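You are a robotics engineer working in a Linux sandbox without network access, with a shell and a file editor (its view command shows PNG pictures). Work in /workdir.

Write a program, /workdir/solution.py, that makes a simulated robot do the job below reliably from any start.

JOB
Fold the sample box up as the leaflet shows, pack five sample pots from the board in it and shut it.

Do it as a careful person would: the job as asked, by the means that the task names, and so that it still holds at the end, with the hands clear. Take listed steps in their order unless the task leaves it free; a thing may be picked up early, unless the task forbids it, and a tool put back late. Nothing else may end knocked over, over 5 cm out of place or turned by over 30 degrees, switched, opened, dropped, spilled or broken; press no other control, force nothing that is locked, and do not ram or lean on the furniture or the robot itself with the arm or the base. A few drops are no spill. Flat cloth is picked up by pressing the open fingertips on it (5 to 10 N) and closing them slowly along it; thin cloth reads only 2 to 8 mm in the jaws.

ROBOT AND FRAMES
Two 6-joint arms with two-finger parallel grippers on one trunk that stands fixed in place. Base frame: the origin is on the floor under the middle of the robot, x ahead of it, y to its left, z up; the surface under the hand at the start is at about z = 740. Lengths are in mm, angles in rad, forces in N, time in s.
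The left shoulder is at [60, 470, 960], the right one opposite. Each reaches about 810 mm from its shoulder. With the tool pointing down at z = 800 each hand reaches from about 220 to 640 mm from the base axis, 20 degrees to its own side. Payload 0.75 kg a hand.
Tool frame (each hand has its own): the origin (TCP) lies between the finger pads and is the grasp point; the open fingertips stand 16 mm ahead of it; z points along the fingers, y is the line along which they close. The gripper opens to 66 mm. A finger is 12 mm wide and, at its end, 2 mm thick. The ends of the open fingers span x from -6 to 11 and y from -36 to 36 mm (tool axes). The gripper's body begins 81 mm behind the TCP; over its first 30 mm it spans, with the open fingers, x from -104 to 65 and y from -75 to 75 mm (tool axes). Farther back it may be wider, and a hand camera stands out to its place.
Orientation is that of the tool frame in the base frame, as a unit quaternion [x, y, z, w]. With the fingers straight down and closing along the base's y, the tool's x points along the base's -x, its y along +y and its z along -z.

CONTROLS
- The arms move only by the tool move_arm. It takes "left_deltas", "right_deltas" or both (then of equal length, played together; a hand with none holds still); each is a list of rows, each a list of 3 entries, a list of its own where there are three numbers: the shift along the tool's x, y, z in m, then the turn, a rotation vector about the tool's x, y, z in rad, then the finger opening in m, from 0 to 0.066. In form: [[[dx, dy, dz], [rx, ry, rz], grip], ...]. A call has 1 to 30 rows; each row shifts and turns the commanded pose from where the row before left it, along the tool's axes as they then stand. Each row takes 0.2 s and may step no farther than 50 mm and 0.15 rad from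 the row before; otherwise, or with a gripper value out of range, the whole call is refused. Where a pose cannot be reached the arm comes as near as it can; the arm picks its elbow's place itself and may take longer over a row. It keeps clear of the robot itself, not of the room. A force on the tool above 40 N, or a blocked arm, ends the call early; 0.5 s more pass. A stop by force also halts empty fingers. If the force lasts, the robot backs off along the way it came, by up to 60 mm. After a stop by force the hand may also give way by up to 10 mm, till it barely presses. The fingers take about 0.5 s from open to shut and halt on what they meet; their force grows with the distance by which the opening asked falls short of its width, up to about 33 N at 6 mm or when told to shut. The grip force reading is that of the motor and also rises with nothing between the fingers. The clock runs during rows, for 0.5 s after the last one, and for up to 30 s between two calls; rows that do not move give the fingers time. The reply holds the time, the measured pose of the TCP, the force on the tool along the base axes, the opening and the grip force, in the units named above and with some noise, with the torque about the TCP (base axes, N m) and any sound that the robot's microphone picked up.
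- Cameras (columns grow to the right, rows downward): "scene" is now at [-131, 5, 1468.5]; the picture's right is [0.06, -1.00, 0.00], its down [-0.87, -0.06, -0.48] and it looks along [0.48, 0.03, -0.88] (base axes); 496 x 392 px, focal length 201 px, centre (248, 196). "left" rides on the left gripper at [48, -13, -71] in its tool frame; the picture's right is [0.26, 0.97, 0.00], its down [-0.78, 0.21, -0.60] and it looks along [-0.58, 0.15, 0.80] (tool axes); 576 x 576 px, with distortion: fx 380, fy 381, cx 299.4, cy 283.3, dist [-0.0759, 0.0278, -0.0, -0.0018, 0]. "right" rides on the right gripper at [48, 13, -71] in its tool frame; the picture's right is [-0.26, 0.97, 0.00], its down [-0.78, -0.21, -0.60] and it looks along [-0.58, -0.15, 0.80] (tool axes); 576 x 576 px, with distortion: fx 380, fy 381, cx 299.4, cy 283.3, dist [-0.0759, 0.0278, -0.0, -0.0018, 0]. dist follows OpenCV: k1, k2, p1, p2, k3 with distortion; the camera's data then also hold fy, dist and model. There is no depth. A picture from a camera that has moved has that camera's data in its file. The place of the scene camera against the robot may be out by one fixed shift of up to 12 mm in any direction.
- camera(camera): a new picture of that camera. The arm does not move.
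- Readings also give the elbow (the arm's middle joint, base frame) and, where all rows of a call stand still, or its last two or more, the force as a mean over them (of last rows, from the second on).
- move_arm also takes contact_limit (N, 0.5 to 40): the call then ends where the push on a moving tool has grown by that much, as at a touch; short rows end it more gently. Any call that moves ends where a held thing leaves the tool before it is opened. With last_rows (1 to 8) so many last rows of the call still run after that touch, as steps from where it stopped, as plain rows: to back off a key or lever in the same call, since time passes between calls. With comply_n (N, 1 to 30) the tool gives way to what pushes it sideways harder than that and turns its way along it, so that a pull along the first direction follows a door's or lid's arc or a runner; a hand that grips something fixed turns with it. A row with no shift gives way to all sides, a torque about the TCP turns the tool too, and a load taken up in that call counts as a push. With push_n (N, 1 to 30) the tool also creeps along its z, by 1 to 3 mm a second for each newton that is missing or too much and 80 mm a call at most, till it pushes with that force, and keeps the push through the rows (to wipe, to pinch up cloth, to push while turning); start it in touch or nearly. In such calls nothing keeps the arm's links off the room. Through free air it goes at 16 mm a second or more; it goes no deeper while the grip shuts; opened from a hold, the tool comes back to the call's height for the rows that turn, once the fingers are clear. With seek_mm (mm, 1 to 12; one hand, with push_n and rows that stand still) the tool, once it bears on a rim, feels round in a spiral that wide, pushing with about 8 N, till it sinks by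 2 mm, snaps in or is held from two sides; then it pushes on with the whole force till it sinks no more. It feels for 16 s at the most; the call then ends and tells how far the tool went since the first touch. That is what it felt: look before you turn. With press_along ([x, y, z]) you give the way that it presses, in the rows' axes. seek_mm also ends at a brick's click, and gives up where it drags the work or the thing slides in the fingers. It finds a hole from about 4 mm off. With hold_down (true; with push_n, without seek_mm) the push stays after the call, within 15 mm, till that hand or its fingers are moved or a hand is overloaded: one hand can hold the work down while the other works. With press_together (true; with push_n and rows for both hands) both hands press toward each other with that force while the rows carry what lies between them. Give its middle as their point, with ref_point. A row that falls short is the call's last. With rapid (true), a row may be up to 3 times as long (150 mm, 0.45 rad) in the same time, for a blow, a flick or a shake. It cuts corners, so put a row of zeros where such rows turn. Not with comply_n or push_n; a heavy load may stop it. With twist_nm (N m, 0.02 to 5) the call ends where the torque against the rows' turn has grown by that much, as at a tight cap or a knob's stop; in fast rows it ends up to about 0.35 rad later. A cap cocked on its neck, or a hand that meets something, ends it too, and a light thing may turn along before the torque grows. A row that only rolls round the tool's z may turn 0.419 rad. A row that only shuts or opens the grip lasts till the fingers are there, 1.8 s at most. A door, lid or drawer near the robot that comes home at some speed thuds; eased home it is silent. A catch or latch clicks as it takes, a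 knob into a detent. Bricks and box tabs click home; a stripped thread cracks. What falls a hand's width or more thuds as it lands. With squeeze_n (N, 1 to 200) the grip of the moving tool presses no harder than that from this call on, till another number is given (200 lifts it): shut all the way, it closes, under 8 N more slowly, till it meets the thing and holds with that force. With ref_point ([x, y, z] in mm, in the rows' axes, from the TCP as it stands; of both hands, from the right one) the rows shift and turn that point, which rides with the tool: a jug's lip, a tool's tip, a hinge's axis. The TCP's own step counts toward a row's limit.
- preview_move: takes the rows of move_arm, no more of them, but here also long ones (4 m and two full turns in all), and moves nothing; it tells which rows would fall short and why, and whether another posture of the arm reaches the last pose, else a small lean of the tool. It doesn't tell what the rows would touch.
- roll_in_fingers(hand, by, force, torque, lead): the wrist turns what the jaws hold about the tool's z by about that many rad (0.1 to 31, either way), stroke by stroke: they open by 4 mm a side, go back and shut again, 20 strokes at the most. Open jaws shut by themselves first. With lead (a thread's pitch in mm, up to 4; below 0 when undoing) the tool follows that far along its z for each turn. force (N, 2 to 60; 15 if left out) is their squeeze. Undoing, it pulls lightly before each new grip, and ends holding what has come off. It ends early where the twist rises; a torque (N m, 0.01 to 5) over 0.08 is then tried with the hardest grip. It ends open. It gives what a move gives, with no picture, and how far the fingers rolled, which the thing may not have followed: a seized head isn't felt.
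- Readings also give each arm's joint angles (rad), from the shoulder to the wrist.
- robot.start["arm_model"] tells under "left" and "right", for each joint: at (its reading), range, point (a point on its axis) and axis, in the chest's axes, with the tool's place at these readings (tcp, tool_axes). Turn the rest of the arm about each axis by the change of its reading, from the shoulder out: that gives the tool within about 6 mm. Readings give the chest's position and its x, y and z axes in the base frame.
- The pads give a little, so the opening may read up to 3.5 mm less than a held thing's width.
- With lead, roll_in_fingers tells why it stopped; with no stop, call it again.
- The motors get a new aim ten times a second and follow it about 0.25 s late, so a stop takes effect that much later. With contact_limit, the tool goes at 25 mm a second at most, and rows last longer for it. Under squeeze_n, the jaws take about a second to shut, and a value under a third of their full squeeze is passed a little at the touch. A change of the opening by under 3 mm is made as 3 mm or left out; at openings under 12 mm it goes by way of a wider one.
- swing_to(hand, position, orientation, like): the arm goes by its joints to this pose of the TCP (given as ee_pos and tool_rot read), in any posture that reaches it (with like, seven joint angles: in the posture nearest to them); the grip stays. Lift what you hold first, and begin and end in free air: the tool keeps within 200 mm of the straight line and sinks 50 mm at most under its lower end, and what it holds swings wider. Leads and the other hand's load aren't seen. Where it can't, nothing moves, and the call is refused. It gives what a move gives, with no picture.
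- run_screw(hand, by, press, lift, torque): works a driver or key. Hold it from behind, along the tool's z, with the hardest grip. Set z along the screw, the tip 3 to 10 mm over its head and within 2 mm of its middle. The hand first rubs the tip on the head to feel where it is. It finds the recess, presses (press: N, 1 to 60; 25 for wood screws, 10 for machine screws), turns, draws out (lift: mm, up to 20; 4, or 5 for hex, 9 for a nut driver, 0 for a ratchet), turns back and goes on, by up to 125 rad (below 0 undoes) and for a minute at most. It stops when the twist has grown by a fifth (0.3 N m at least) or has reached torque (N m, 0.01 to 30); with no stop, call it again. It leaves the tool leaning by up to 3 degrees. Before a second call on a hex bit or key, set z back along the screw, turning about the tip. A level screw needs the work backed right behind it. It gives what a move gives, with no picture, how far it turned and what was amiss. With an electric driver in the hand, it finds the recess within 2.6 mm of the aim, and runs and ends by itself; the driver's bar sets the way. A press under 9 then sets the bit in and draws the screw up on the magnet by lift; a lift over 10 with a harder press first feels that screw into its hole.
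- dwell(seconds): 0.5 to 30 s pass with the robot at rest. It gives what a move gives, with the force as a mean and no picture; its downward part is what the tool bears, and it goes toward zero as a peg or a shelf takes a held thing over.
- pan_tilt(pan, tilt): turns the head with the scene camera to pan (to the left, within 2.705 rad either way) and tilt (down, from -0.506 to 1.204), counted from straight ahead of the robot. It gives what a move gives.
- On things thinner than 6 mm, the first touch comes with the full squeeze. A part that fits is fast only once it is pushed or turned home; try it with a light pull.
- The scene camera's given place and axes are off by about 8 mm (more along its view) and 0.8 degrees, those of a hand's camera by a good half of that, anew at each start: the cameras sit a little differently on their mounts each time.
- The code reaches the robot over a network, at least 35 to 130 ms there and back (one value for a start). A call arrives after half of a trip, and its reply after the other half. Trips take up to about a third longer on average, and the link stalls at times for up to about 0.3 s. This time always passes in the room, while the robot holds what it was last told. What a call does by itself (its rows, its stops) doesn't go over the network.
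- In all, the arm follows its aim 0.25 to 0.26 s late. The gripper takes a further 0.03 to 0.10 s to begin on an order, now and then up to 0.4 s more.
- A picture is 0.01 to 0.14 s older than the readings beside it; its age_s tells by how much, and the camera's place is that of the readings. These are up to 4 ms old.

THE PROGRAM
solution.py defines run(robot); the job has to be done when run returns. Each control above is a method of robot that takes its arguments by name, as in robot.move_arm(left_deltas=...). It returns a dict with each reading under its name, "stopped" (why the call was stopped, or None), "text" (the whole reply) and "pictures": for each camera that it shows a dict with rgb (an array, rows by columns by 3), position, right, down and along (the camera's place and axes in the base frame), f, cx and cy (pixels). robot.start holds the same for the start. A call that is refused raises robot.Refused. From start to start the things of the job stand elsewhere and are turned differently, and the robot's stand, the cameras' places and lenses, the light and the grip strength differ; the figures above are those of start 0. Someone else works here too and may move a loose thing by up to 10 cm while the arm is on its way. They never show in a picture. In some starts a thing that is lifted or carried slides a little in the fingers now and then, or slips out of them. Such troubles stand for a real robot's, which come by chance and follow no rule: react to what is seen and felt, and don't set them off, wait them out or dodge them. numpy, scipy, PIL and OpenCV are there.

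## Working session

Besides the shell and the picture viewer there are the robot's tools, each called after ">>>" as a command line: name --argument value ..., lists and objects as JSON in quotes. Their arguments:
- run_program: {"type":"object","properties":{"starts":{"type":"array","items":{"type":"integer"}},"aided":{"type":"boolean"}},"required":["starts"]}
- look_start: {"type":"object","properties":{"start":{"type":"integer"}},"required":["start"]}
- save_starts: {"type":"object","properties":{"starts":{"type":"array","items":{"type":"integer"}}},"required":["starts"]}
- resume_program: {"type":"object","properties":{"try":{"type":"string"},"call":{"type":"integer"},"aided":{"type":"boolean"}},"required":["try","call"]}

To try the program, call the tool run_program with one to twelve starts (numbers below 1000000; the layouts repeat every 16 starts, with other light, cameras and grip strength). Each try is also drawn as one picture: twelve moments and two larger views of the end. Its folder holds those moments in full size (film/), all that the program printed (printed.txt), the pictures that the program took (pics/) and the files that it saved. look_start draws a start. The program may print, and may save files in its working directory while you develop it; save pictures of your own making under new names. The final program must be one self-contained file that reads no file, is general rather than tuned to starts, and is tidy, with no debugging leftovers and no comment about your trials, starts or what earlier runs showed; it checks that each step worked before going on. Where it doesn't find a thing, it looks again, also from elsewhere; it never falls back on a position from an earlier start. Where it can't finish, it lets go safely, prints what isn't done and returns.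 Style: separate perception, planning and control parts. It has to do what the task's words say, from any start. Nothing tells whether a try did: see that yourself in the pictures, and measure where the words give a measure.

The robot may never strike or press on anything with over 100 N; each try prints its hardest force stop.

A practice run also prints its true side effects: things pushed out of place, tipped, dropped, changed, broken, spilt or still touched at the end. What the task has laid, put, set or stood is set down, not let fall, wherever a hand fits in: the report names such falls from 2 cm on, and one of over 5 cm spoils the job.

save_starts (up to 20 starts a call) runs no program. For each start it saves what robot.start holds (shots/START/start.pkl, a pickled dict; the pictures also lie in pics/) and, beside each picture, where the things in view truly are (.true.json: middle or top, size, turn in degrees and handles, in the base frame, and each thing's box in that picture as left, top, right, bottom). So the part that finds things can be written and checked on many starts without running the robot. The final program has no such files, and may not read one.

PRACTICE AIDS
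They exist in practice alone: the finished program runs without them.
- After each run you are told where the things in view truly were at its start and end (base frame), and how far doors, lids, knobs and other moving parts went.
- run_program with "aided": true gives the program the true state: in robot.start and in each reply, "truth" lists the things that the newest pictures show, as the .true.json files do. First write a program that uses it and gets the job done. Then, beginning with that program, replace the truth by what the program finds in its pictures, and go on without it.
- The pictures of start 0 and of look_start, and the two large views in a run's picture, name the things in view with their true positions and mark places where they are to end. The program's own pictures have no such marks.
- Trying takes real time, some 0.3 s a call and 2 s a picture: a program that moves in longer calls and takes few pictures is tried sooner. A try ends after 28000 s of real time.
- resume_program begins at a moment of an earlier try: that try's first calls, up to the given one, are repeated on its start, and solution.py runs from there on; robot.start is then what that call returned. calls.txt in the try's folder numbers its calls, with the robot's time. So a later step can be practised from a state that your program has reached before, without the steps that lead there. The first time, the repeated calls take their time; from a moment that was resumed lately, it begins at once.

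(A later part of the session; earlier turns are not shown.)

View /workdir/tmp/a.png

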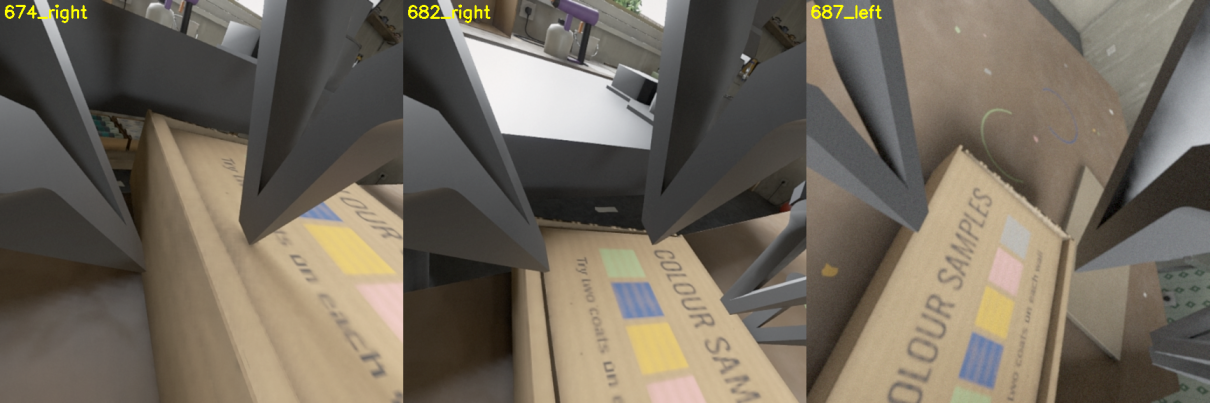

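```bash
cd /workdir; ls; wc -l src/*.py dev/*.py; cat mk.sh; cat src/a_base.py
```

```text
cam.py
dev
edgeres.py
errfit.py
errfit2.py
fing.py
fing2.py
flatfit.py
geo_truth.py
ident.py
ident2.py
ident3.py
ident4.py
kin0.py
lay.py
mk.sh
mm.py
mont.py
mosaic.py
o.sh
pics
rect.py
runs
servo.py
shape.py
shots
solution.py
src
start0
tmp
   428 src/a_base.py
   474 src/b_vision.py
   802 src/c_plan.py
   165 src/d_control.py
   326 src/e_job.py
    56 dev/ab.py
    30 dev/collect.py
    28 dev/e1.py
     9 dev/e10.py
    24 dev/e2.py
    20 dev/e3.py
    26 dev/e4.py
    22 dev/e5.py
    15 dev/e6.py
    19 dev/e7.py
    17 dev/e8.py
    19 dev/e9.py
   110 dev/h.py
   131 dev/lib0.py
   110 dev/lib1.py
    18 dev/x1.py
    36 dev/x2.py
     6 dev/x3.py
    29 dev/x4.py
    17 dev/x5.py
    14 dev/x6.py
  2951 total
#!/bin/bash
cd /workdir; cat src/a_base.py src/b_vision.py src/c_plan.py src/d_control.py src/e_job.py dev/h.py "$@" > solution.py; python -c "exec(open('solution.py').read())"
"""Fold a roll-end sample box, pack five pots in it and shut it.

Parts: geometry, models (arms, hands, box), perception, planning, control, and the job itself.
Lengths are in mm. Joint angles are in rad, all other angles in degrees. The box frame has its origin on the table
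under the middle of the base panel, Y toward the lid and X to the right as seen from the front wall.
"""
import functools
import itertools
import re
from dataclasses import dataclass, field, replace

import cv2
import numpy as np
from scipy.ndimage import map_coordinates
from scipy.sparse import coo_matrix
from scipy.sparse.csgraph import dijkstra
from scipy.spatial.distance import cdist
from scipy.spatial.transform import Rotation, Slerp


class Trouble(Exception):
    """A step cannot go on as it was planned."""


# ======================================================================================================================
# Geometry
# ======================================================================================================================

X, Y, Z = np.eye(3)


def sind(angle):
    return np.sin(np.radians(angle))


def cosd(angle):
    return np.cos(np.radians(angle))


def unit(v):
    v = np.asarray(v, float)
    return v / np.maximum(np.linalg.norm(v, axis=-1, keepdims=True), 1e-12)


def spin(axis, angle):
    """Rotation matrices about coordinate axis 0, 1 or 2 for any array of angles in rad."""
    angle = np.asarray(angle, float)
    i, j = (axis + 1) % 3, (axis + 2) % 3
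    rot = np.zeros(angle.shape + (3, 3))
    rot[..., axis, axis] = 1
    rot[..., i, i] = rot[..., j, j] = np.cos(angle)
    rot[..., j, i] = np.sin(angle)
    rot[..., i, j] = -rot[..., j, i]
    return rot


def turn(axis, degrees):
    return spin(axis, np.radians(degrees))


def from_rotvec(v):
    return cv2.Rodrigues(np.asarray(v, float))[0]


def to_rotvec(rot):
    return Rotation.from_matrix(rot).as_rotvec()


def rotate(rot, v):
    return (rot @ np.asarray(v, float)[..., None])[..., 0]


def wrap(degrees):
    return (degrees + 180.0) % 360.0 - 180.0


def vectors(x, y, z):
    return np.stack(np.broadcast_arrays(x, y, z), axis=-1).astype(float)


def ramp(start, end, step):
    """Even values after start, up to and with end, at most step apart."""
    start, end = np.asarray(start, float), np.asarray(end, float)
    count = max(1, int(np.ceil(np.linalg.norm(end - start) / step)))
    return np.linspace(start, end, count + 1)[1:]


def polyline(points, step):
    points = np.asarray(points, float)
    return np.concatenate([points[:1]] + [ramp(a, b, step) for a, b in zip(points, points[1:])])


@dataclass
class Frame:
    origin: np.ndarray
    rot: np.ndarray

    @staticmethod
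    def flat(x, y, yaw, z=0.0):
        return Frame(np.array([x, y, z], float), turn(2, yaw))

    @staticmethod
    def of_step(step):
        """The frame that is shifted by the first three numbers and turned by the last three."""
        return Frame(np.array(step[:3], float), from_rotvec(np.radians(step[3:])))

    def __matmul__(self, inner):
        return Frame(self.out(inner.origin), self.rot @ inner.rot)

    def inverse(self):
        return Frame(self.into(np.zeros(3)), self.rot.T)

    def out(self, points):
        return np.asarray(points, float) @ self.rot.T + self.origin

    def into(self, points):
        return (np.asarray(points, float) - self.origin) @ self.rot


@dataclass
class Solid:
    """A block whose upright edges may be rounded off, up to a cylinder."""
    frame: Frame
    half: tuple
    rounding: float = 0.0

    def distance(self, points):
        beyond = np.abs(self.frame.into(points)) - self.half
        flat = beyond[..., :2] + self.rounding
        side = np.hypot(*np.moveaxis(np.maximum(flat, 0), -1, 0)) + np.minimum(flat.max(-1), 0) - self.rounding
        top = beyond[..., 2]
        return np.hypot(np.maximum(side, 0), np.maximum(top, 0)) + np.minimum(np.maximum(side, top), 0)

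    def hides(self, eye, points, margin=0.0):
        start = self.frame.into(eye)
        ray = self.frame.into(points) - start + 1e-9
        half = np.add(self.half, margin)
        one, other = (-half - start) / ray, (half - start) / ray
        return np.maximum(np.minimum(one, other).max(-1), 0) < np.minimum(np.maximum(one, other).min(-1), 1)


# ======================================================================================================================
# Models: arms and hands
# ======================================================================================================================

HANDS = ('left', 'right')
OTHER = {'left': 'right', 'right': 'left'}
TABLE_Z = 740.0
SHOULDER = {'left': np.array([60.0, 470.0, 960.0]), 'right': np.array([60.0, -470.0, 960.0])}
UPPER_ARM, FOREARM, WRIST_TO_TCP = np.array([59.5, 0.0, 300.0]), 300.0, 199.8
JOINT_RANGE = np.array([[-3.054, 3.054], [-1.815, 1.2217], [0.3, 3.107], [-3.054, 3.054], [0.25, 2.199], [-3.054, 3.054]])
JOINT_STIFFNESS = np.array([75.0, 262.0, 330.0, 70.0, 145.0, 18.0])
FULL_GAP, TIP_AHEAD, PADS = 66.0, 16.0, np.array([4.0, 0.0, 8.0])
TABLE = Solid(Frame.flat(510, 200, 0, TABLE_Z), (290, 500, 100))
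PLINTH = Solid(Frame.flat(-67, 0, 0, 805), (250, 700, 33))


class Arm:
    """Where the links of one arm are, for an array of joint angles."""

    def __init__(self, hand, q):
        q = np.asarray(q, float)
        waist = spin(2, q[..., 0])
        upper = waist @ spin(1, q[..., 1])
        fore = upper @ spin(1, q[..., 2])
        rolled = fore @ spin(2, q[..., 3])
        self.rot = rolled @ spin(1, q[..., 4]) @ spin(2, q[..., 5])
        self.shoulder = np.broadcast_to(SHOULDER[hand], q.shape[:-1] + (3,))
        self.elbow = self.shoulder + upper @ UPPER_ARM
        self.wrist = self.elbow + fore[..., 2] * FOREARM
        self.tcp = self.wrist + self.rot[..., 2] * WRIST_TO_TCP
        self.axes = np.stack([waist[..., 2], waist[..., 1], waist[..., 1], fore[..., 2], rolled[..., 1],
                              self.rot[..., 2]], axis=-2)
        self.pivots = np.stack([self.shoulder] * 2 + [self.elbow] + [self.wrist] * 3, axis=-2)

    def torques(self, point, force):
        """Joint torques in N m that go with a force at a point of the hand."""
        levers = np.cross(self.axes, point[..., None, :] - self.pivots)
        return (levers * np.asarray(force, float)[..., None, :]).sum(-1) / 1000

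    def weight_torques(self):
        fore = self.wrist - self.elbow
        masses = [(0.8, self.shoulder + 0.75 * (self.elbow - self.shoulder), 1), (0.35, self.elbow + 0.35 * fore, 2),
                  (0.42, self.elbow + 0.83 * fore, 3), (0.12, self.wrist + 46 * self.rot[..., 2], 4),
                  (0.75, self.wrist + self.rot @ np.array([-10.0, 0.0, 110.0]), 5)]
        return sum(self.torques(place, -9.81 * mass * Z) * (np.arange(6) <= last) for mass, place, last in masses)

    def balls(self, gap):
        """Centres of the balls that cover fingers, hand and forearm, in the order of BALL_RADII."""
        hand = hand_balls(gap) @ np.swapaxes(self.rot, -1, -2) + self.tcp[..., None, :]
        fore = self.wrist[..., None, :] + FOREARM_BALLS[:, None] * (self.elbow - self.wrist)[..., None, :]
        return np.concatenate([hand, fore], axis=-2)


def solve_arm(hand, tcp, rot):
    """Joint angles for tool poses, elbow up and wrist bent down. Beyond its length the arm is stretched out."""
    x, y, z = np.moveaxis(tcp - rot[..., 2] * WRIST_TO_TCP - SHOULDER[hand], -1, 0)
    upper, offset = np.linalg.norm(UPPER_ARM), np.arctan2(UPPER_ARM[0], UPPER_ARM[2])
    cosine = np.clip((x * x + y * y + z * z - upper ** 2 - FOREARM ** 2) / (2 * upper * FOREARM), -1, 1)
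    bend = np.arccos(cosine)
    waist = np.arctan2(y, x)
    shoulder = np.arctan2(np.hypot(x, y), z) - np.arctan2(FOREARM * np.sin(bend), upper + FOREARM * cosine) - offset
    wrist = np.swapaxes(spin(2, waist) @ spin(1, shoulder + bend + offset), -1, -2) @ rot
    return np.stack([waist, shoulder, bend + offset, np.arctan2(wrist[..., 1, 2], wrist[..., 0, 2]),
                     np.arccos(np.clip(wrist[..., 2, 2], -1, 1)), np.arctan2(wrist[..., 2, 1], -wrist[..., 2, 0])], -1)


def cover_hand():
    """Balls (x, y, z, radius) in the tool frame, for shut fingers, and the finger that each one rides on."""
    finger = [(x, y, z, r) for xs, y, z, r in [((1, 7), 1.7, 13, 2.6), ((-1, 9), 4, 4, 4), ((-3, 10), 6, -6, 6),
                                               ((-5, 12), 9, -18, 8), ((-10, 3, 16), 13, -33, 10),
                                               ((-16, 2, 19), 16, -48, 12), ((-10, 10), 17, -64, 12)] for x in xs]
    body = [(x, y, -85, 13) for x in (-9, 9) for y in (-64, -43, -21, 0, 21, 43, 64)]
    body += [(x, y, z, 20) for x in (-19, -2) for y in (-13, 13) for z in (-110, -135)]
    body += [(x, y, z, 17) for x, z in ((-97, -113), (-76, -121), (-50, -118)) for y in (-9, 9)]
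    body += [(x, y, -84, 14) for x in (32, 52) for y in (-13, 13)]
    body += [(-3, 0, z, 40) for z in (-165, -195)]
    balls = [(x, side * y, z, r) for side in (-1, 1) for x, y, z, r in finger] + body
    return np.array(balls, float), np.repeat([-1.0, 1.0, 0.0], [len(finger), len(finger), len(body)])


HAND_BALLS, BALL_SIDES = cover_hand()
FOREARM_BALLS = np.linspace(0.15, 0.9, 6)
BALL_RADII = np.r_[HAND_BALLS[:, 3], np.full(len(FOREARM_BALLS), 36.0)]
ON_FINGER = np.r_[BALL_SIDES != 0, np.zeros(len(FOREARM_BALLS), bool)]


def hand_balls(gap):
    return HAND_BALLS[:, :3] + np.multiply.outer(np.asarray(gap, float) / 2, BALL_SIDES)[..., None] * Y


def hand_rot(heading=0.0, tilt=0.0, lean=0.0, flip=1):
    """Fingers down, closing along the heading; the wrist tilts toward the heading and leans to the left of it.

    The finger at flip * y of the tool is the one that lies ahead."""
    upright = np.array([[0.0, flip, 0.0], [flip, 0.0, 0.0], [0.0, 0.0, -1.0]])
    return turn(2, heading) @ turn(1, tilt) @ turn(0, -np.asarray(lean, float)) @ upright


def fingertip(rot, side=0, gap=0.0):
    """In the tool frame, the lowest point of one finger's end (side +-1) or the point between the two (side 0)."""
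    return vectors(4 - 5 * np.clip(10 * rot[..., 2, 0], -1, 1), np.multiply(side, gap) / 2, TIP_AHEAD)


@dataclass
class Stroke:
    """Poses of a hand in a row, with the finger gap, the opening to ask for, and the force to exert at the tip."""
    tcp: np.ndarray
    rot: np.ndarray
    tip: np.ndarray
    gap: np.ndarray
    grip: np.ndarray
    force: np.ndarray

    @staticmethod
    def of_tip(points, rot, gap=0.0, side=0, grip=None, force=(0, 0, 0)):
        points, rot = np.atleast_2d(np.asarray(points, float)), np.asarray(rot, float).reshape(-1, 3, 3)
        count = max(len(points), len(rot), np.size(gap), np.size(grip), len(np.atleast_2d(force)))
        rot, gap = np.broadcast_to(rot, (count, 3, 3)), np.broadcast_to(np.asarray(gap, float), count)
        points = np.broadcast_to(points, (count, 3))
        grip = np.clip(np.broadcast_to(gap if grip is None else grip, count), 0, FULL_GAP)
        return Stroke(points - rotate(rot, fingertip(rot, side, gap)), rot, points, gap, grip,
                      np.broadcast_to(np.asarray(force, float), (count, 3)))

    @staticmethod
    def of_pads(points, rot, gap=0.0):
        """Poses with the middle of the finger pads at these points."""
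        return Stroke.of_tip(points + rotate(rot, fingertip(rot) - PADS), rot, gap)

    def __len__(self):
        return len(self.tcp)

    def __add__(self, other):
        return Stroke(*(np.concatenate(pair) for pair in zip(vars(self).values(), vars(other).values())))

    def __getitem__(self, rows):
        rows = [rows] if np.isscalar(rows) else rows
        return Stroke(*(part[rows] for part in vars(self).values()))

    def placed(self, frame):
        return Stroke(frame.out(self.tcp), frame.rot @ self.rot, frame.out(self.tip), self.gap, self.grip,
                      self.force @ frame.rot.T)

    def shifted(self, by):
        return replace(self, tcp=self.tcp + by, tip=self.tip + by)

    def turned(self, rot):
        """The same way of the tip, with the hand turned about it."""
        return replace(self, tcp=self.tip + (self.tcp - self.tip) @ rot.T, rot=rot @ self.rot)

    def onward(self, by, step):
        """A straight move on from the last pose."""
        shifts = ramp(np.zeros(3), by, step)
        return self[[-1] * len(shifts)].shifted(shifts)

    def pushing(self, force):
        return replace(self, force=np.broadcast_to(np.asarray(force, float), self.force.shape))

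    def opened(self, gap):
        return replace(self, gap=np.full(len(self), float(gap)), grip=np.full(len(self), float(gap)))


# ======================================================================================================================
# Models: the box and the things around it
# ======================================================================================================================

CARD = 3.0
POT_RADIUS, POT_HEIGHT, POT_LID, POT_COUNT = 21.0, 25.0, 9.0, 5
BOARD_HALF = (80.0, 120.0, 4.5)
LEAFLET_SHEET = np.array([(-210, -96.5, 0), (210, -96.5, 0), (210, 40, 265), (-210, 40, 265)])
TAB_SPAN, TAB_LENGTH, SLOT_SPAN, SLOT_ROW = (39, 72), 2.8, (38, 74), (-69.5, -65.5)


@dataclass
class Panel:
    """A panel of the flat blank: its outline, the middle of its crease, and the heading from it to its parent."""
    parent: str
    crease: tuple
    heading: float
    outline: list

    def __post_init__(self):
        self.outline = np.array(self.outline, float)
        self.frame = Frame.flat(*self.crease, self.heading)
        self.length = -self.frame.into(vectors(*self.outline.T, 0))[:, 0].min()

    def mirrored(self):
        return Panel(self.parent.replace('right', 'left'), (-self.crease[0], self.crease[1]), 180 - self.heading,
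                     self.outline[::-1] * (-1, 1))

    def folded(self, angle):
        """The move that takes the flat panel to this angle against its parent."""
        hinge = self.frame.origin + Z * CARD / 2
        rot = self.frame.rot @ turn(1, angle) @ self.frame.rot.T
        return Frame(hinge - rot @ hinge, rot)


def cut_blank():
    def both(half):
        return half + [(-x, y) for x, y in half[::-1]]

    panels = {
        'base': Panel('', (0, 0), 0, both([(101.5, -74), (101.5, 74)])),
        'right side': Panel('base', (101.5, 0), 180, [(101.5, -70.7), (150.8, -70.7), (150.8, 70.8), (101.5, 70.8)]),
        'right front ear': Panel('right side', (126, -70.7), 90,
                                 [(104.2, -70.7), (104.2, -129.8), (139, -129.8), (148.7, -110), (148.7, -70.7)]),
        'right back ear': Panel('right side', (126, 70.8), -90,
                                [(103.5, 70.8), (148.5, 70.8), (148.5, 108.5), (138.5, 128.6), (103.5, 128.6)]),
        'front wall': Panel('base', (0, -74), 90, both([(102.4, -123.4), (102.4, -74)])),
        'wall top': Panel('front wall', (0, -123.4), 90, both([(98.3, -130.1), (98.5, -123.4)])),
        'inner wall': Panel('wall top', (0, -130.1), 90, both([(96.7, -175.6), (98.3, -130.1)])),
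        'back wall': Panel('base', (0, 74), -90, both([(101.3, 74), (101.3, 123.2)])),
        'lid': Panel('back wall', (0, 123.2), -90, both([(96.8, 123.2), (96.8, 261.2)])),
        'right lid wing': Panel('lid', (96.8, 207), 180, [(96.8, 129), (106.5, 133), (115.8, 140.7), (125.7, 153.5),
                                                          (136.4, 174.6), (136.4, 239), (96.8, 253.8)]),
        'lid flap': Panel('lid', (0, 261.5), -90, both([(90.8, 261.5), (79.3, 300)])),
    }
    panels.update({name.replace('right', 'left'): p.mirrored() for name, p in panels.items() if 'right' in name})
    return panels


PANELS = cut_blank()


@dataclass
class Box:
    x: float
    y: float
    yaw: float
    angles: dict = field(default_factory=lambda: dict.fromkeys(list(PANELS)[1:], 0.0))

    @property
    def frame(self):
        return on_table(self.place)

    @property
    def place(self):
        return np.array([self.x, self.y, self.yaw])

    def at(self, place):
        return Box(*map(float, place), dict(self.angles))

    def bent(self, angles):
        return Box(self.x, self.y, self.yaw, {**self.angles, **angles})

    def panel_frames(self):
        """For each panel, the frame that takes its points in the flat blank to where they now are."""
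        frames = {'base': self.frame}
        for name, angle in self.angles.items():
            frames[name] = frames[PANELS[name].parent] @ PANELS[name].folded(angle)
        return frames

    def solids(self):
        result = {}
        for name, frame in self.panel_frames().items():
            low, high = PANELS[name].outline.min(0), PANELS[name].outline.max(0)
            result[name] = Solid(frame @ Frame.flat(*(low + high) / 2, 0, CARD / 2), (*(high - low) / 2, CARD / 2))
        return result

    def raised_solids(self):
        return {name: solid for name, solid in self.solids().items() if solid.frame.origin[2] > TABLE_Z + 1.5 * CARD}

    def rim(self, step):
        """Points along the outlines of all panels."""
        return np.concatenate([frame.out(polyline(vectors(*np.r_[PANELS[name].outline, PANELS[name].outline[:1]].T,
                                                          CARD / 2), step)[1:])
                               for name, frame in self.panel_frames().items()])


def on_table(place):
    return Frame.flat(*place, TABLE_Z)


def board_solid(place):
    return Solid(on_table(place) @ Frame.flat(0, 0, 0, BOARD_HALF[2]), BOARD_HALF)


def leaflet_solids(place):
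    """The leaning sheet and the plate that it stands on."""
    (half, foot, _), (_, top, height) = LEAFLET_SHEET[1:3]
    sheet = Frame(np.array([0, (foot + top) / 2, height / 2]), turn(0, np.degrees(np.arctan2(height, top - foot))))
    return [Solid(on_table(place) @ sheet, (half, np.hypot(height, top - foot) / 2, 2)),
            Solid(on_table(place) @ Frame.flat(0, 0, 0, 10), (half, -foot, 10))]


def pot_solid(foot):
    return Solid(Frame.flat(foot[0], foot[1], 0, foot[2] + POT_HEIGHT / 2), (POT_RADIUS, POT_RADIUS, POT_HEIGHT / 2),
                 POT_RADIUS)
```

```bash
cd /workdir; cat src/e_job.py
```

```text
# ======================================================================================================================
# The job
# ======================================================================================================================

SETTING_TIME, WELL_SEEN = 6.0, 0.6


class Bench:
    """Keeps the picture of the world up to date, and moves the hands about in it."""

    def __init__(self, robot):
        self.rig, self.world = Rig(robot), None

    def travel(self, hand, joints, grip, laden=False):
        rig = self.rig
        rig.regain_step(hand)
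        route = plan_travel(hand, rig.joints(hand), joints, max(grip, rig.gap(hand)), self.world, rig.balls(OTHER[hand]), laden)
        if not rig.follow_joints(hand, route, grip, carrying=laden):
            raise Trouble(f'the {hand} arm was stopped on its way: {rig.reading["stopped"]}')

    def park(self, hand):
        if np.abs(self.rig.joints(hand) - park_joints(hand))[:3].max() > 0.1:
            self.travel(hand, park_joints(hand), self.rig.servo[hand].grip)

    def reach(self, hand, stroke, laden=False):
        """Travels to where a stroke begins."""
        self.travel(hand, solve_arm(hand, stroke.tcp[0] - self.rig.calibration[hand].shift, stroke.rot[0]), stroke.grip[0], laden)

    def view(self, hand, points, distance, taken=()):
        rig = self.rig
        joints = plan_view(hand, rig.calibration[hand].seat, points, distance, self.world, rig.balls(OTHER[hand]),
                           rig.joints(hand), taken)
        if joints is None:
            raise Trouble(f'the {hand} camera cannot be brought over the place')
        self.travel(hand, joints, FULL_GAP)
        return rig.picture(hand)

    def survey(self):
        rig = self.rig
        for hand in HANDS:
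            rig.regain_step(hand)
            rig.follow_joints(hand, park_joints(hand)[None], FULL_GAP)
        scene = rig.picture('scene')
        blank = find_blank(scene)
        self.world = self.surroundings(scene, blank.box)
        views = [scene]
        for hand in HANDS:
            taken = []
            for distance in (330, 260, 260, 300):
                view = self.view(hand, blank.box.rim(50), distance, taken)
                if not taken:
                    find_mount(view)
                align(view, blank, 7)
                sighting = Sighting(view, blank, self.world.fixtures())
                adjust([sighting], [(view.nudge, 0, (25, 25, 25, 4, 4, 4))], (12, 8, 5, 3))
                taken.append(view)
                if sighting.agreement().mean() > 0.6:
                    views.append(view)
                    calibrate(views, blank)
            self.park(hand)
        self.world = self.surroundings(scene, blank.box)

    def surroundings(self, scene, box):
        pots = find_pots(scene, (420, 0), (230, 480), 2 * BOARD_HALF[2], 0.5)
        return World(box, find_board(scene, pots), find_leaflet(scene), pots)

    def look(self):
        """Finds the box anew, in the shape that it is held to have."""
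        hand, taken = min(HANDS, key=lambda hand: np.linalg.norm(SHOULDER[hand] - self.world.box.frame.origin)), []
        self.park(OTHER[hand])
        for attempt in range(4):
            if attempt % 2:
                self.park(hand)
                self.world.box, _ = self.sight(self.rig.picture('scene'), 250, 180)
            taken.append(self.view(hand, self.world.box.rim(50), 350, taken))
            box, share = self.sight(taken[-1], 54, 24)
            if share > WELL_SEEN:
                self.world.box = box
                return
        raise Trouble('the box is not to be seen as it should be')

    def sight(self, view, reach=0, sweep=0):
        screens = self.world.fixtures()[1:]
        return find_box(view, self.world.box, screens, reach, sweep) if reach else fit_box([view], self.world.box, screens)


class Job(Bench):
    def placed(self, plan):
        frame = self.world.box.frame @ plan.way.frame
        return {name: stroke.placed(frame) for name, stroke in plan.way.strokes.items()}

    def begin(self, plan):
        """Brings the hands to their work, and gives the strokes for where the box is then seen to be."""
        rig, other = self.rig, OTHER[plan.hand]
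        self.park(other)
        self.reach(plan.hand, self.placed(plan)['descend'])
        self.world.box, share = self.sight(rig.picture(plan.hand))
        if plan.hold:
            self.reach(other, plan.hold.shifted(70 * Z))
            rig.move(other, plan.hold.shifted(70 * Z).onward(-58 * Z, 20))
            rig.press(other, plan.hold, 20)
        return self.placed(plan)

    def let_go(self, plan):
        if plan.hold:
            self.rig.move(OTHER[plan.hand], plan.hold + plan.hold.onward(70 * Z, 15))
            self.park(OTHER[plan.hand])

    def prise(self, plan, strokes):
        """Lifts a flap off the table; gives the turn by which the hand was found to be out of level."""
        rig, hand = self.rig, plan.hand
        axis = (self.world.box.frame @ plan.way.frame).rot[:, 1]
        seat = strokes['seat']
        rig.move(hand, strokes['descend'])
        rig.press(hand, seat[0], 14)
        for row in range(1, len(seat)):
            rig.move(hand, seat[row])
            if rig.torque(hand) @ axis < 0:
                break
        bias = from_rotvec(np.radians(SEAT_TILTS[row] - 0.6 - LEVEL_TILT) * axis)
        self.note('seat', SEAT_TILTS[row])
        lifts, needed = 0, sum(name.startswith('pinch') for name in strokes)
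        for _ in range(needed + 3):
            rock = strokes[f'rock {lifts}'].turned(bias)
            rig.move(hand, strokes[f'pinch {lifts}'].turned(bias), squeeze_n=11)
            pinched = rig.gap(hand)
            if lifts > 2 and pinched < strokes[f'pinch {lifts}'].grip[-1] + 4:
                self.note('slides', pinched)
                return bias
            rig.move(hand, rock)
            rig.wait(1.5)
            held = rig.gap(hand) > rock.grip[-1] + 2.5
            self.note('rock', pinched, rig.gap(hand), rock.grip[-1])
            rig.move(hand, strokes[f'ease {lifts}'].turned(bias))
            lifts += held or lifts > 0
            if lifts == needed:
                return bias
        raise Trouble('the edge keeps slipping off the finger')

    def fold_flap(self, plan, step):
        rig, hand = self.rig, plan.hand
        strokes = self.begin(plan)
        bias = self.prise(plan, strokes)
        rig.move(hand, strokes['fork'].turned(bias))
        rig.move(hand, strokes['shut'].turned(bias), squeeze_n=25)
        self.note('shut', rig.gap(hand))
        rig.move(hand, strokes['fold'].turned(bias))
        rig.wait(SETTING_TIME)
        self.note('swung')
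        rig.move(hand, strokes['return'].turned(bias))
        if 'crease' in strokes:
            rig.move(hand, strokes['part'].turned(bias))
            rig.press(hand, strokes['anchor'].turned(bias), 18)
            rig.move(hand, strokes['crease'].turned(bias), squeeze_n=25)
            rig.wait(SETTING_TIME)
            self.note('peak')
        rig.move(hand, strokes['leave'].turned(bias))
        self.world = self.world.bent(step.result)
        self.look()

    def fold_hem(self, plan, step):
        rig, hand = self.rig, plan.hand
        strokes = self.begin(plan)
        bias = self.prise(plan, strokes)
        rig.move(hand, strokes['close'].turned(bias), squeeze_n=13)
        self.note('closed', rig.gap(hand))
        rig.move(hand, strokes['first hem'].turned(bias), squeeze_n=20)
        rig.wait(2)
        self.note('hem', rig.gap(hand))
        rig.move(hand, strokes['first ease'].turned(bias))
        for _ in range(2):
            rig.move(hand, strokes['shut'].turned(bias), squeeze_n=30)
            rig.move(hand, strokes['hem'].turned(bias))
            rig.wait(3)
            self.note('hem', rig.gap(hand))
            rig.move(hand, strokes['ease'].turned(bias))
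        rig.move(hand, strokes['leave'].turned(bias))
        self.world = self.world.bent(step.result)
        self.look()

    def fold_ear(self, plan, step):
        rig, hand = self.rig, plan.hand
        strokes = self.begin(plan)
        rig.move(hand, strokes['descend'])
        for sweep, seconds in enumerate((2, 3, SETTING_TIME)):
            rig.press(hand, strokes[f'anchor {sweep}'], 16)
            rig.move(hand, strokes[f'sweep {sweep}'], squeeze_n=20)
            rig.wait(seconds)
            self.note('swept', rig.gap(hand))
            rig.move(hand, strokes[f'return {sweep}'])
            self.note('back')
        self.let_go(plan)
        self.world = self.world.bent(step.result)
        self.look()

    def fold_wall(self, plan, step):
        rig, hand = self.rig, plan.hand
        strokes = self.begin(plan)
        rig.move(hand, strokes['descend'] + strokes['hold'], squeeze_n=25)
        self.note('held', rig.gap(hand))
        rig.move(hand, strokes['leave'])
        self.world = self.world.bent(step.result)
        self.look()

    def fold_front(self, plan, step):
        rig, hand = self.rig, plan.hand
        strokes = self.begin(plan)
        bias = self.prise(plan, strokes)
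        rig.move(hand, strokes['stand'].turned(bias))
        rig.wait(SETTING_TIME)
        self.note('stood')
        rig.move(hand, strokes['rear'].turned(bias))
        rig.move(hand, strokes['roll'].turned(bias), squeeze_n=200)
        self.note('rolled')
        rig.move(hand, strokes['squeeze'].turned(bias))
        self.note('squeezed', rig.gap(hand))
        for _ in range(4):
            rig.move(hand, strokes['shear'].turned(bias))
            self.note('sheared', rig.gap(hand))
            rig.move(hand, strokes['regrip'].turned(bias))
        rig.move(hand, strokes['leave'].turned(bias))
        self.let_go(plan)
        self.world = self.world.bent(step.result)
        self.look()

    def fold_back(self, plan, step):
        rig, hand = self.rig, plan.hand
        strokes = self.begin(plan)
        rig.move(hand, strokes['descend'] + strokes['hold'], squeeze_n=12)
        self.note('held', rig.gap(hand))
        self.trace('rise', hand, strokes['rise'], 5)
        rig.wait(SETTING_TIME)
        self.note('risen', rig.gap(hand))
        rig.move(hand, strokes['sink'] + strokes['leave'])
        self.world = self.world.bent(step.result)
        self.let_go(plan)
        self.look()

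    def fold_lid(self, plan, step):
        rig, back, front = self.rig, plan.hand, plan.partner.hand
        tuck = self.begin(plan.partner)
        self.trace('stop', front, tuck['descend'])
        self.reach(back, self.placed(plan)['descend'])
        self.world.box, share = self.sight(rig.picture(back))
        sweep = self.placed(plan)
        self.trace('sweep', back, sweep['descend'] + sweep['sweep'], 3)
        self.extra.update(tuck=tuck, sweep=sweep, front=front, back=back)

    def spot_pot(self, view, foot):
        """Where the pot truly stands that is expected at this foot."""
        seen = find_pots(view, foot[:2], (24, 24), foot[2] - TABLE_Z)
        if not seen:
            raise Trouble('a pot is not where it was')
        return seen[0]

    def carry(self, plan):
        rig, hand = self.rig, plan.hand
        self.park(OTHER[hand])
        self.reach(hand, plan.pick.shifted(plan.start + HOVER * Z))
        start = self.spot_pot(rig.picture(hand), plan.start)
        self.note('pot', start - plan.start)
        self.world = self.world.without(plan.start)
        pick = plan.pick.shifted(start)
        rig.move(hand, pick.shifted(HOVER * Z).onward(-HOVER * Z, 20))
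        held = replace(pick.opened(2 * POT_RADIUS), grip=np.zeros(1))
        rig.move(hand, held[[0] * 5], squeeze_n=15)
        self.note('gripped', rig.gap(hand))
        rig.move(hand, held.onward(HOVER * Z, 16), carrying=True)
        self.note('lifted', rig.gap(hand), rig.force(hand))
        place = replace(plan.place, grip=np.zeros(1)).shifted(plan.goal)
        self.reach(hand, place.shifted(HOVER * Z), laden=True)
        rig.move(hand, place.shifted(HOVER * Z).onward((8 - HOVER) * Z, 18) + place.shifted(8 * Z).onward(-10 * Z, 3.5), carrying=True)
        self.note('placed', rig.gap(hand), rig.force(hand))
        opened = plan.place.shifted(plan.goal)
        rig.move(hand, opened[[0] * 3] + opened.onward(HOVER * Z, 20))
        foot = self.spot_pot(rig.picture(hand), plan.goal)
        self.note('stands', foot - plan.goal)
        if self.world.in_box(foot):
            self.world.packed.append(self.world.box.frame.into(foot)[:2])
        else:
            self.world.pots.append(foot)

    def slide(self, plan, places):
        """Takes hold of the box and moves it through these places."""
        rig, hand = self.rig, plan.hand
        strokes = self.begin(plan)
        home = self.world.box.frame.inverse()
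        rig.move(hand, strokes['descend'])
        if plan.way.touching:
            rig.move(hand, strokes['hold'], squeeze_n=25)
            held = strokes['hold'][-1].shifted(2 * Z)
        else:
            rig.press(hand, strokes['hold'], 12)
            held = strokes['hold']
        self.note('held', rig.gap(hand))
        path = [held.placed(on_table(place) @ home) for place in places[1:]]
        path = sum(path[1:], path[0])
        if not plan.way.touching:
            path = path.pushing(6 * unit(np.diff(path.tip, axis=0, prepend=held.tip)) - 12 * Z)
        rig.move(hand, path)
        self.world = self.world.at(places[-1])
        rig.move(hand, self.placed(plan)['leave'])
        self.look()

    def move_box(self, agenda):
        path = plan_station(self.world, agenda)
        if path is None:
            raise Trouble('there is no place on the table where the next step can be done')
        self.note('station', path[-1])
        while len(path) > 1:
            plan, part = plan_slide(self.world, path)
            if not plan:
                raise Trouble('the box cannot be moved on')
            self.slide(plan, part)
            path = path[len(part) - 1:]

    def next_step(self, agenda, moved=False):
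        for least in (GOOD_ROOM, -np.inf)[moved:]:
            plans = [(choose(step.ways, self.world, AMPLE - 5), step) for step in agenda[0]]
            plans = [(plan, step) for plan, step in plans if plan and plan.merit >= least]
            if plans:
                return max(plans, key=lambda entry: entry[0].merit)
            self.move_box(agenda)
        raise Trouble('no way')
```

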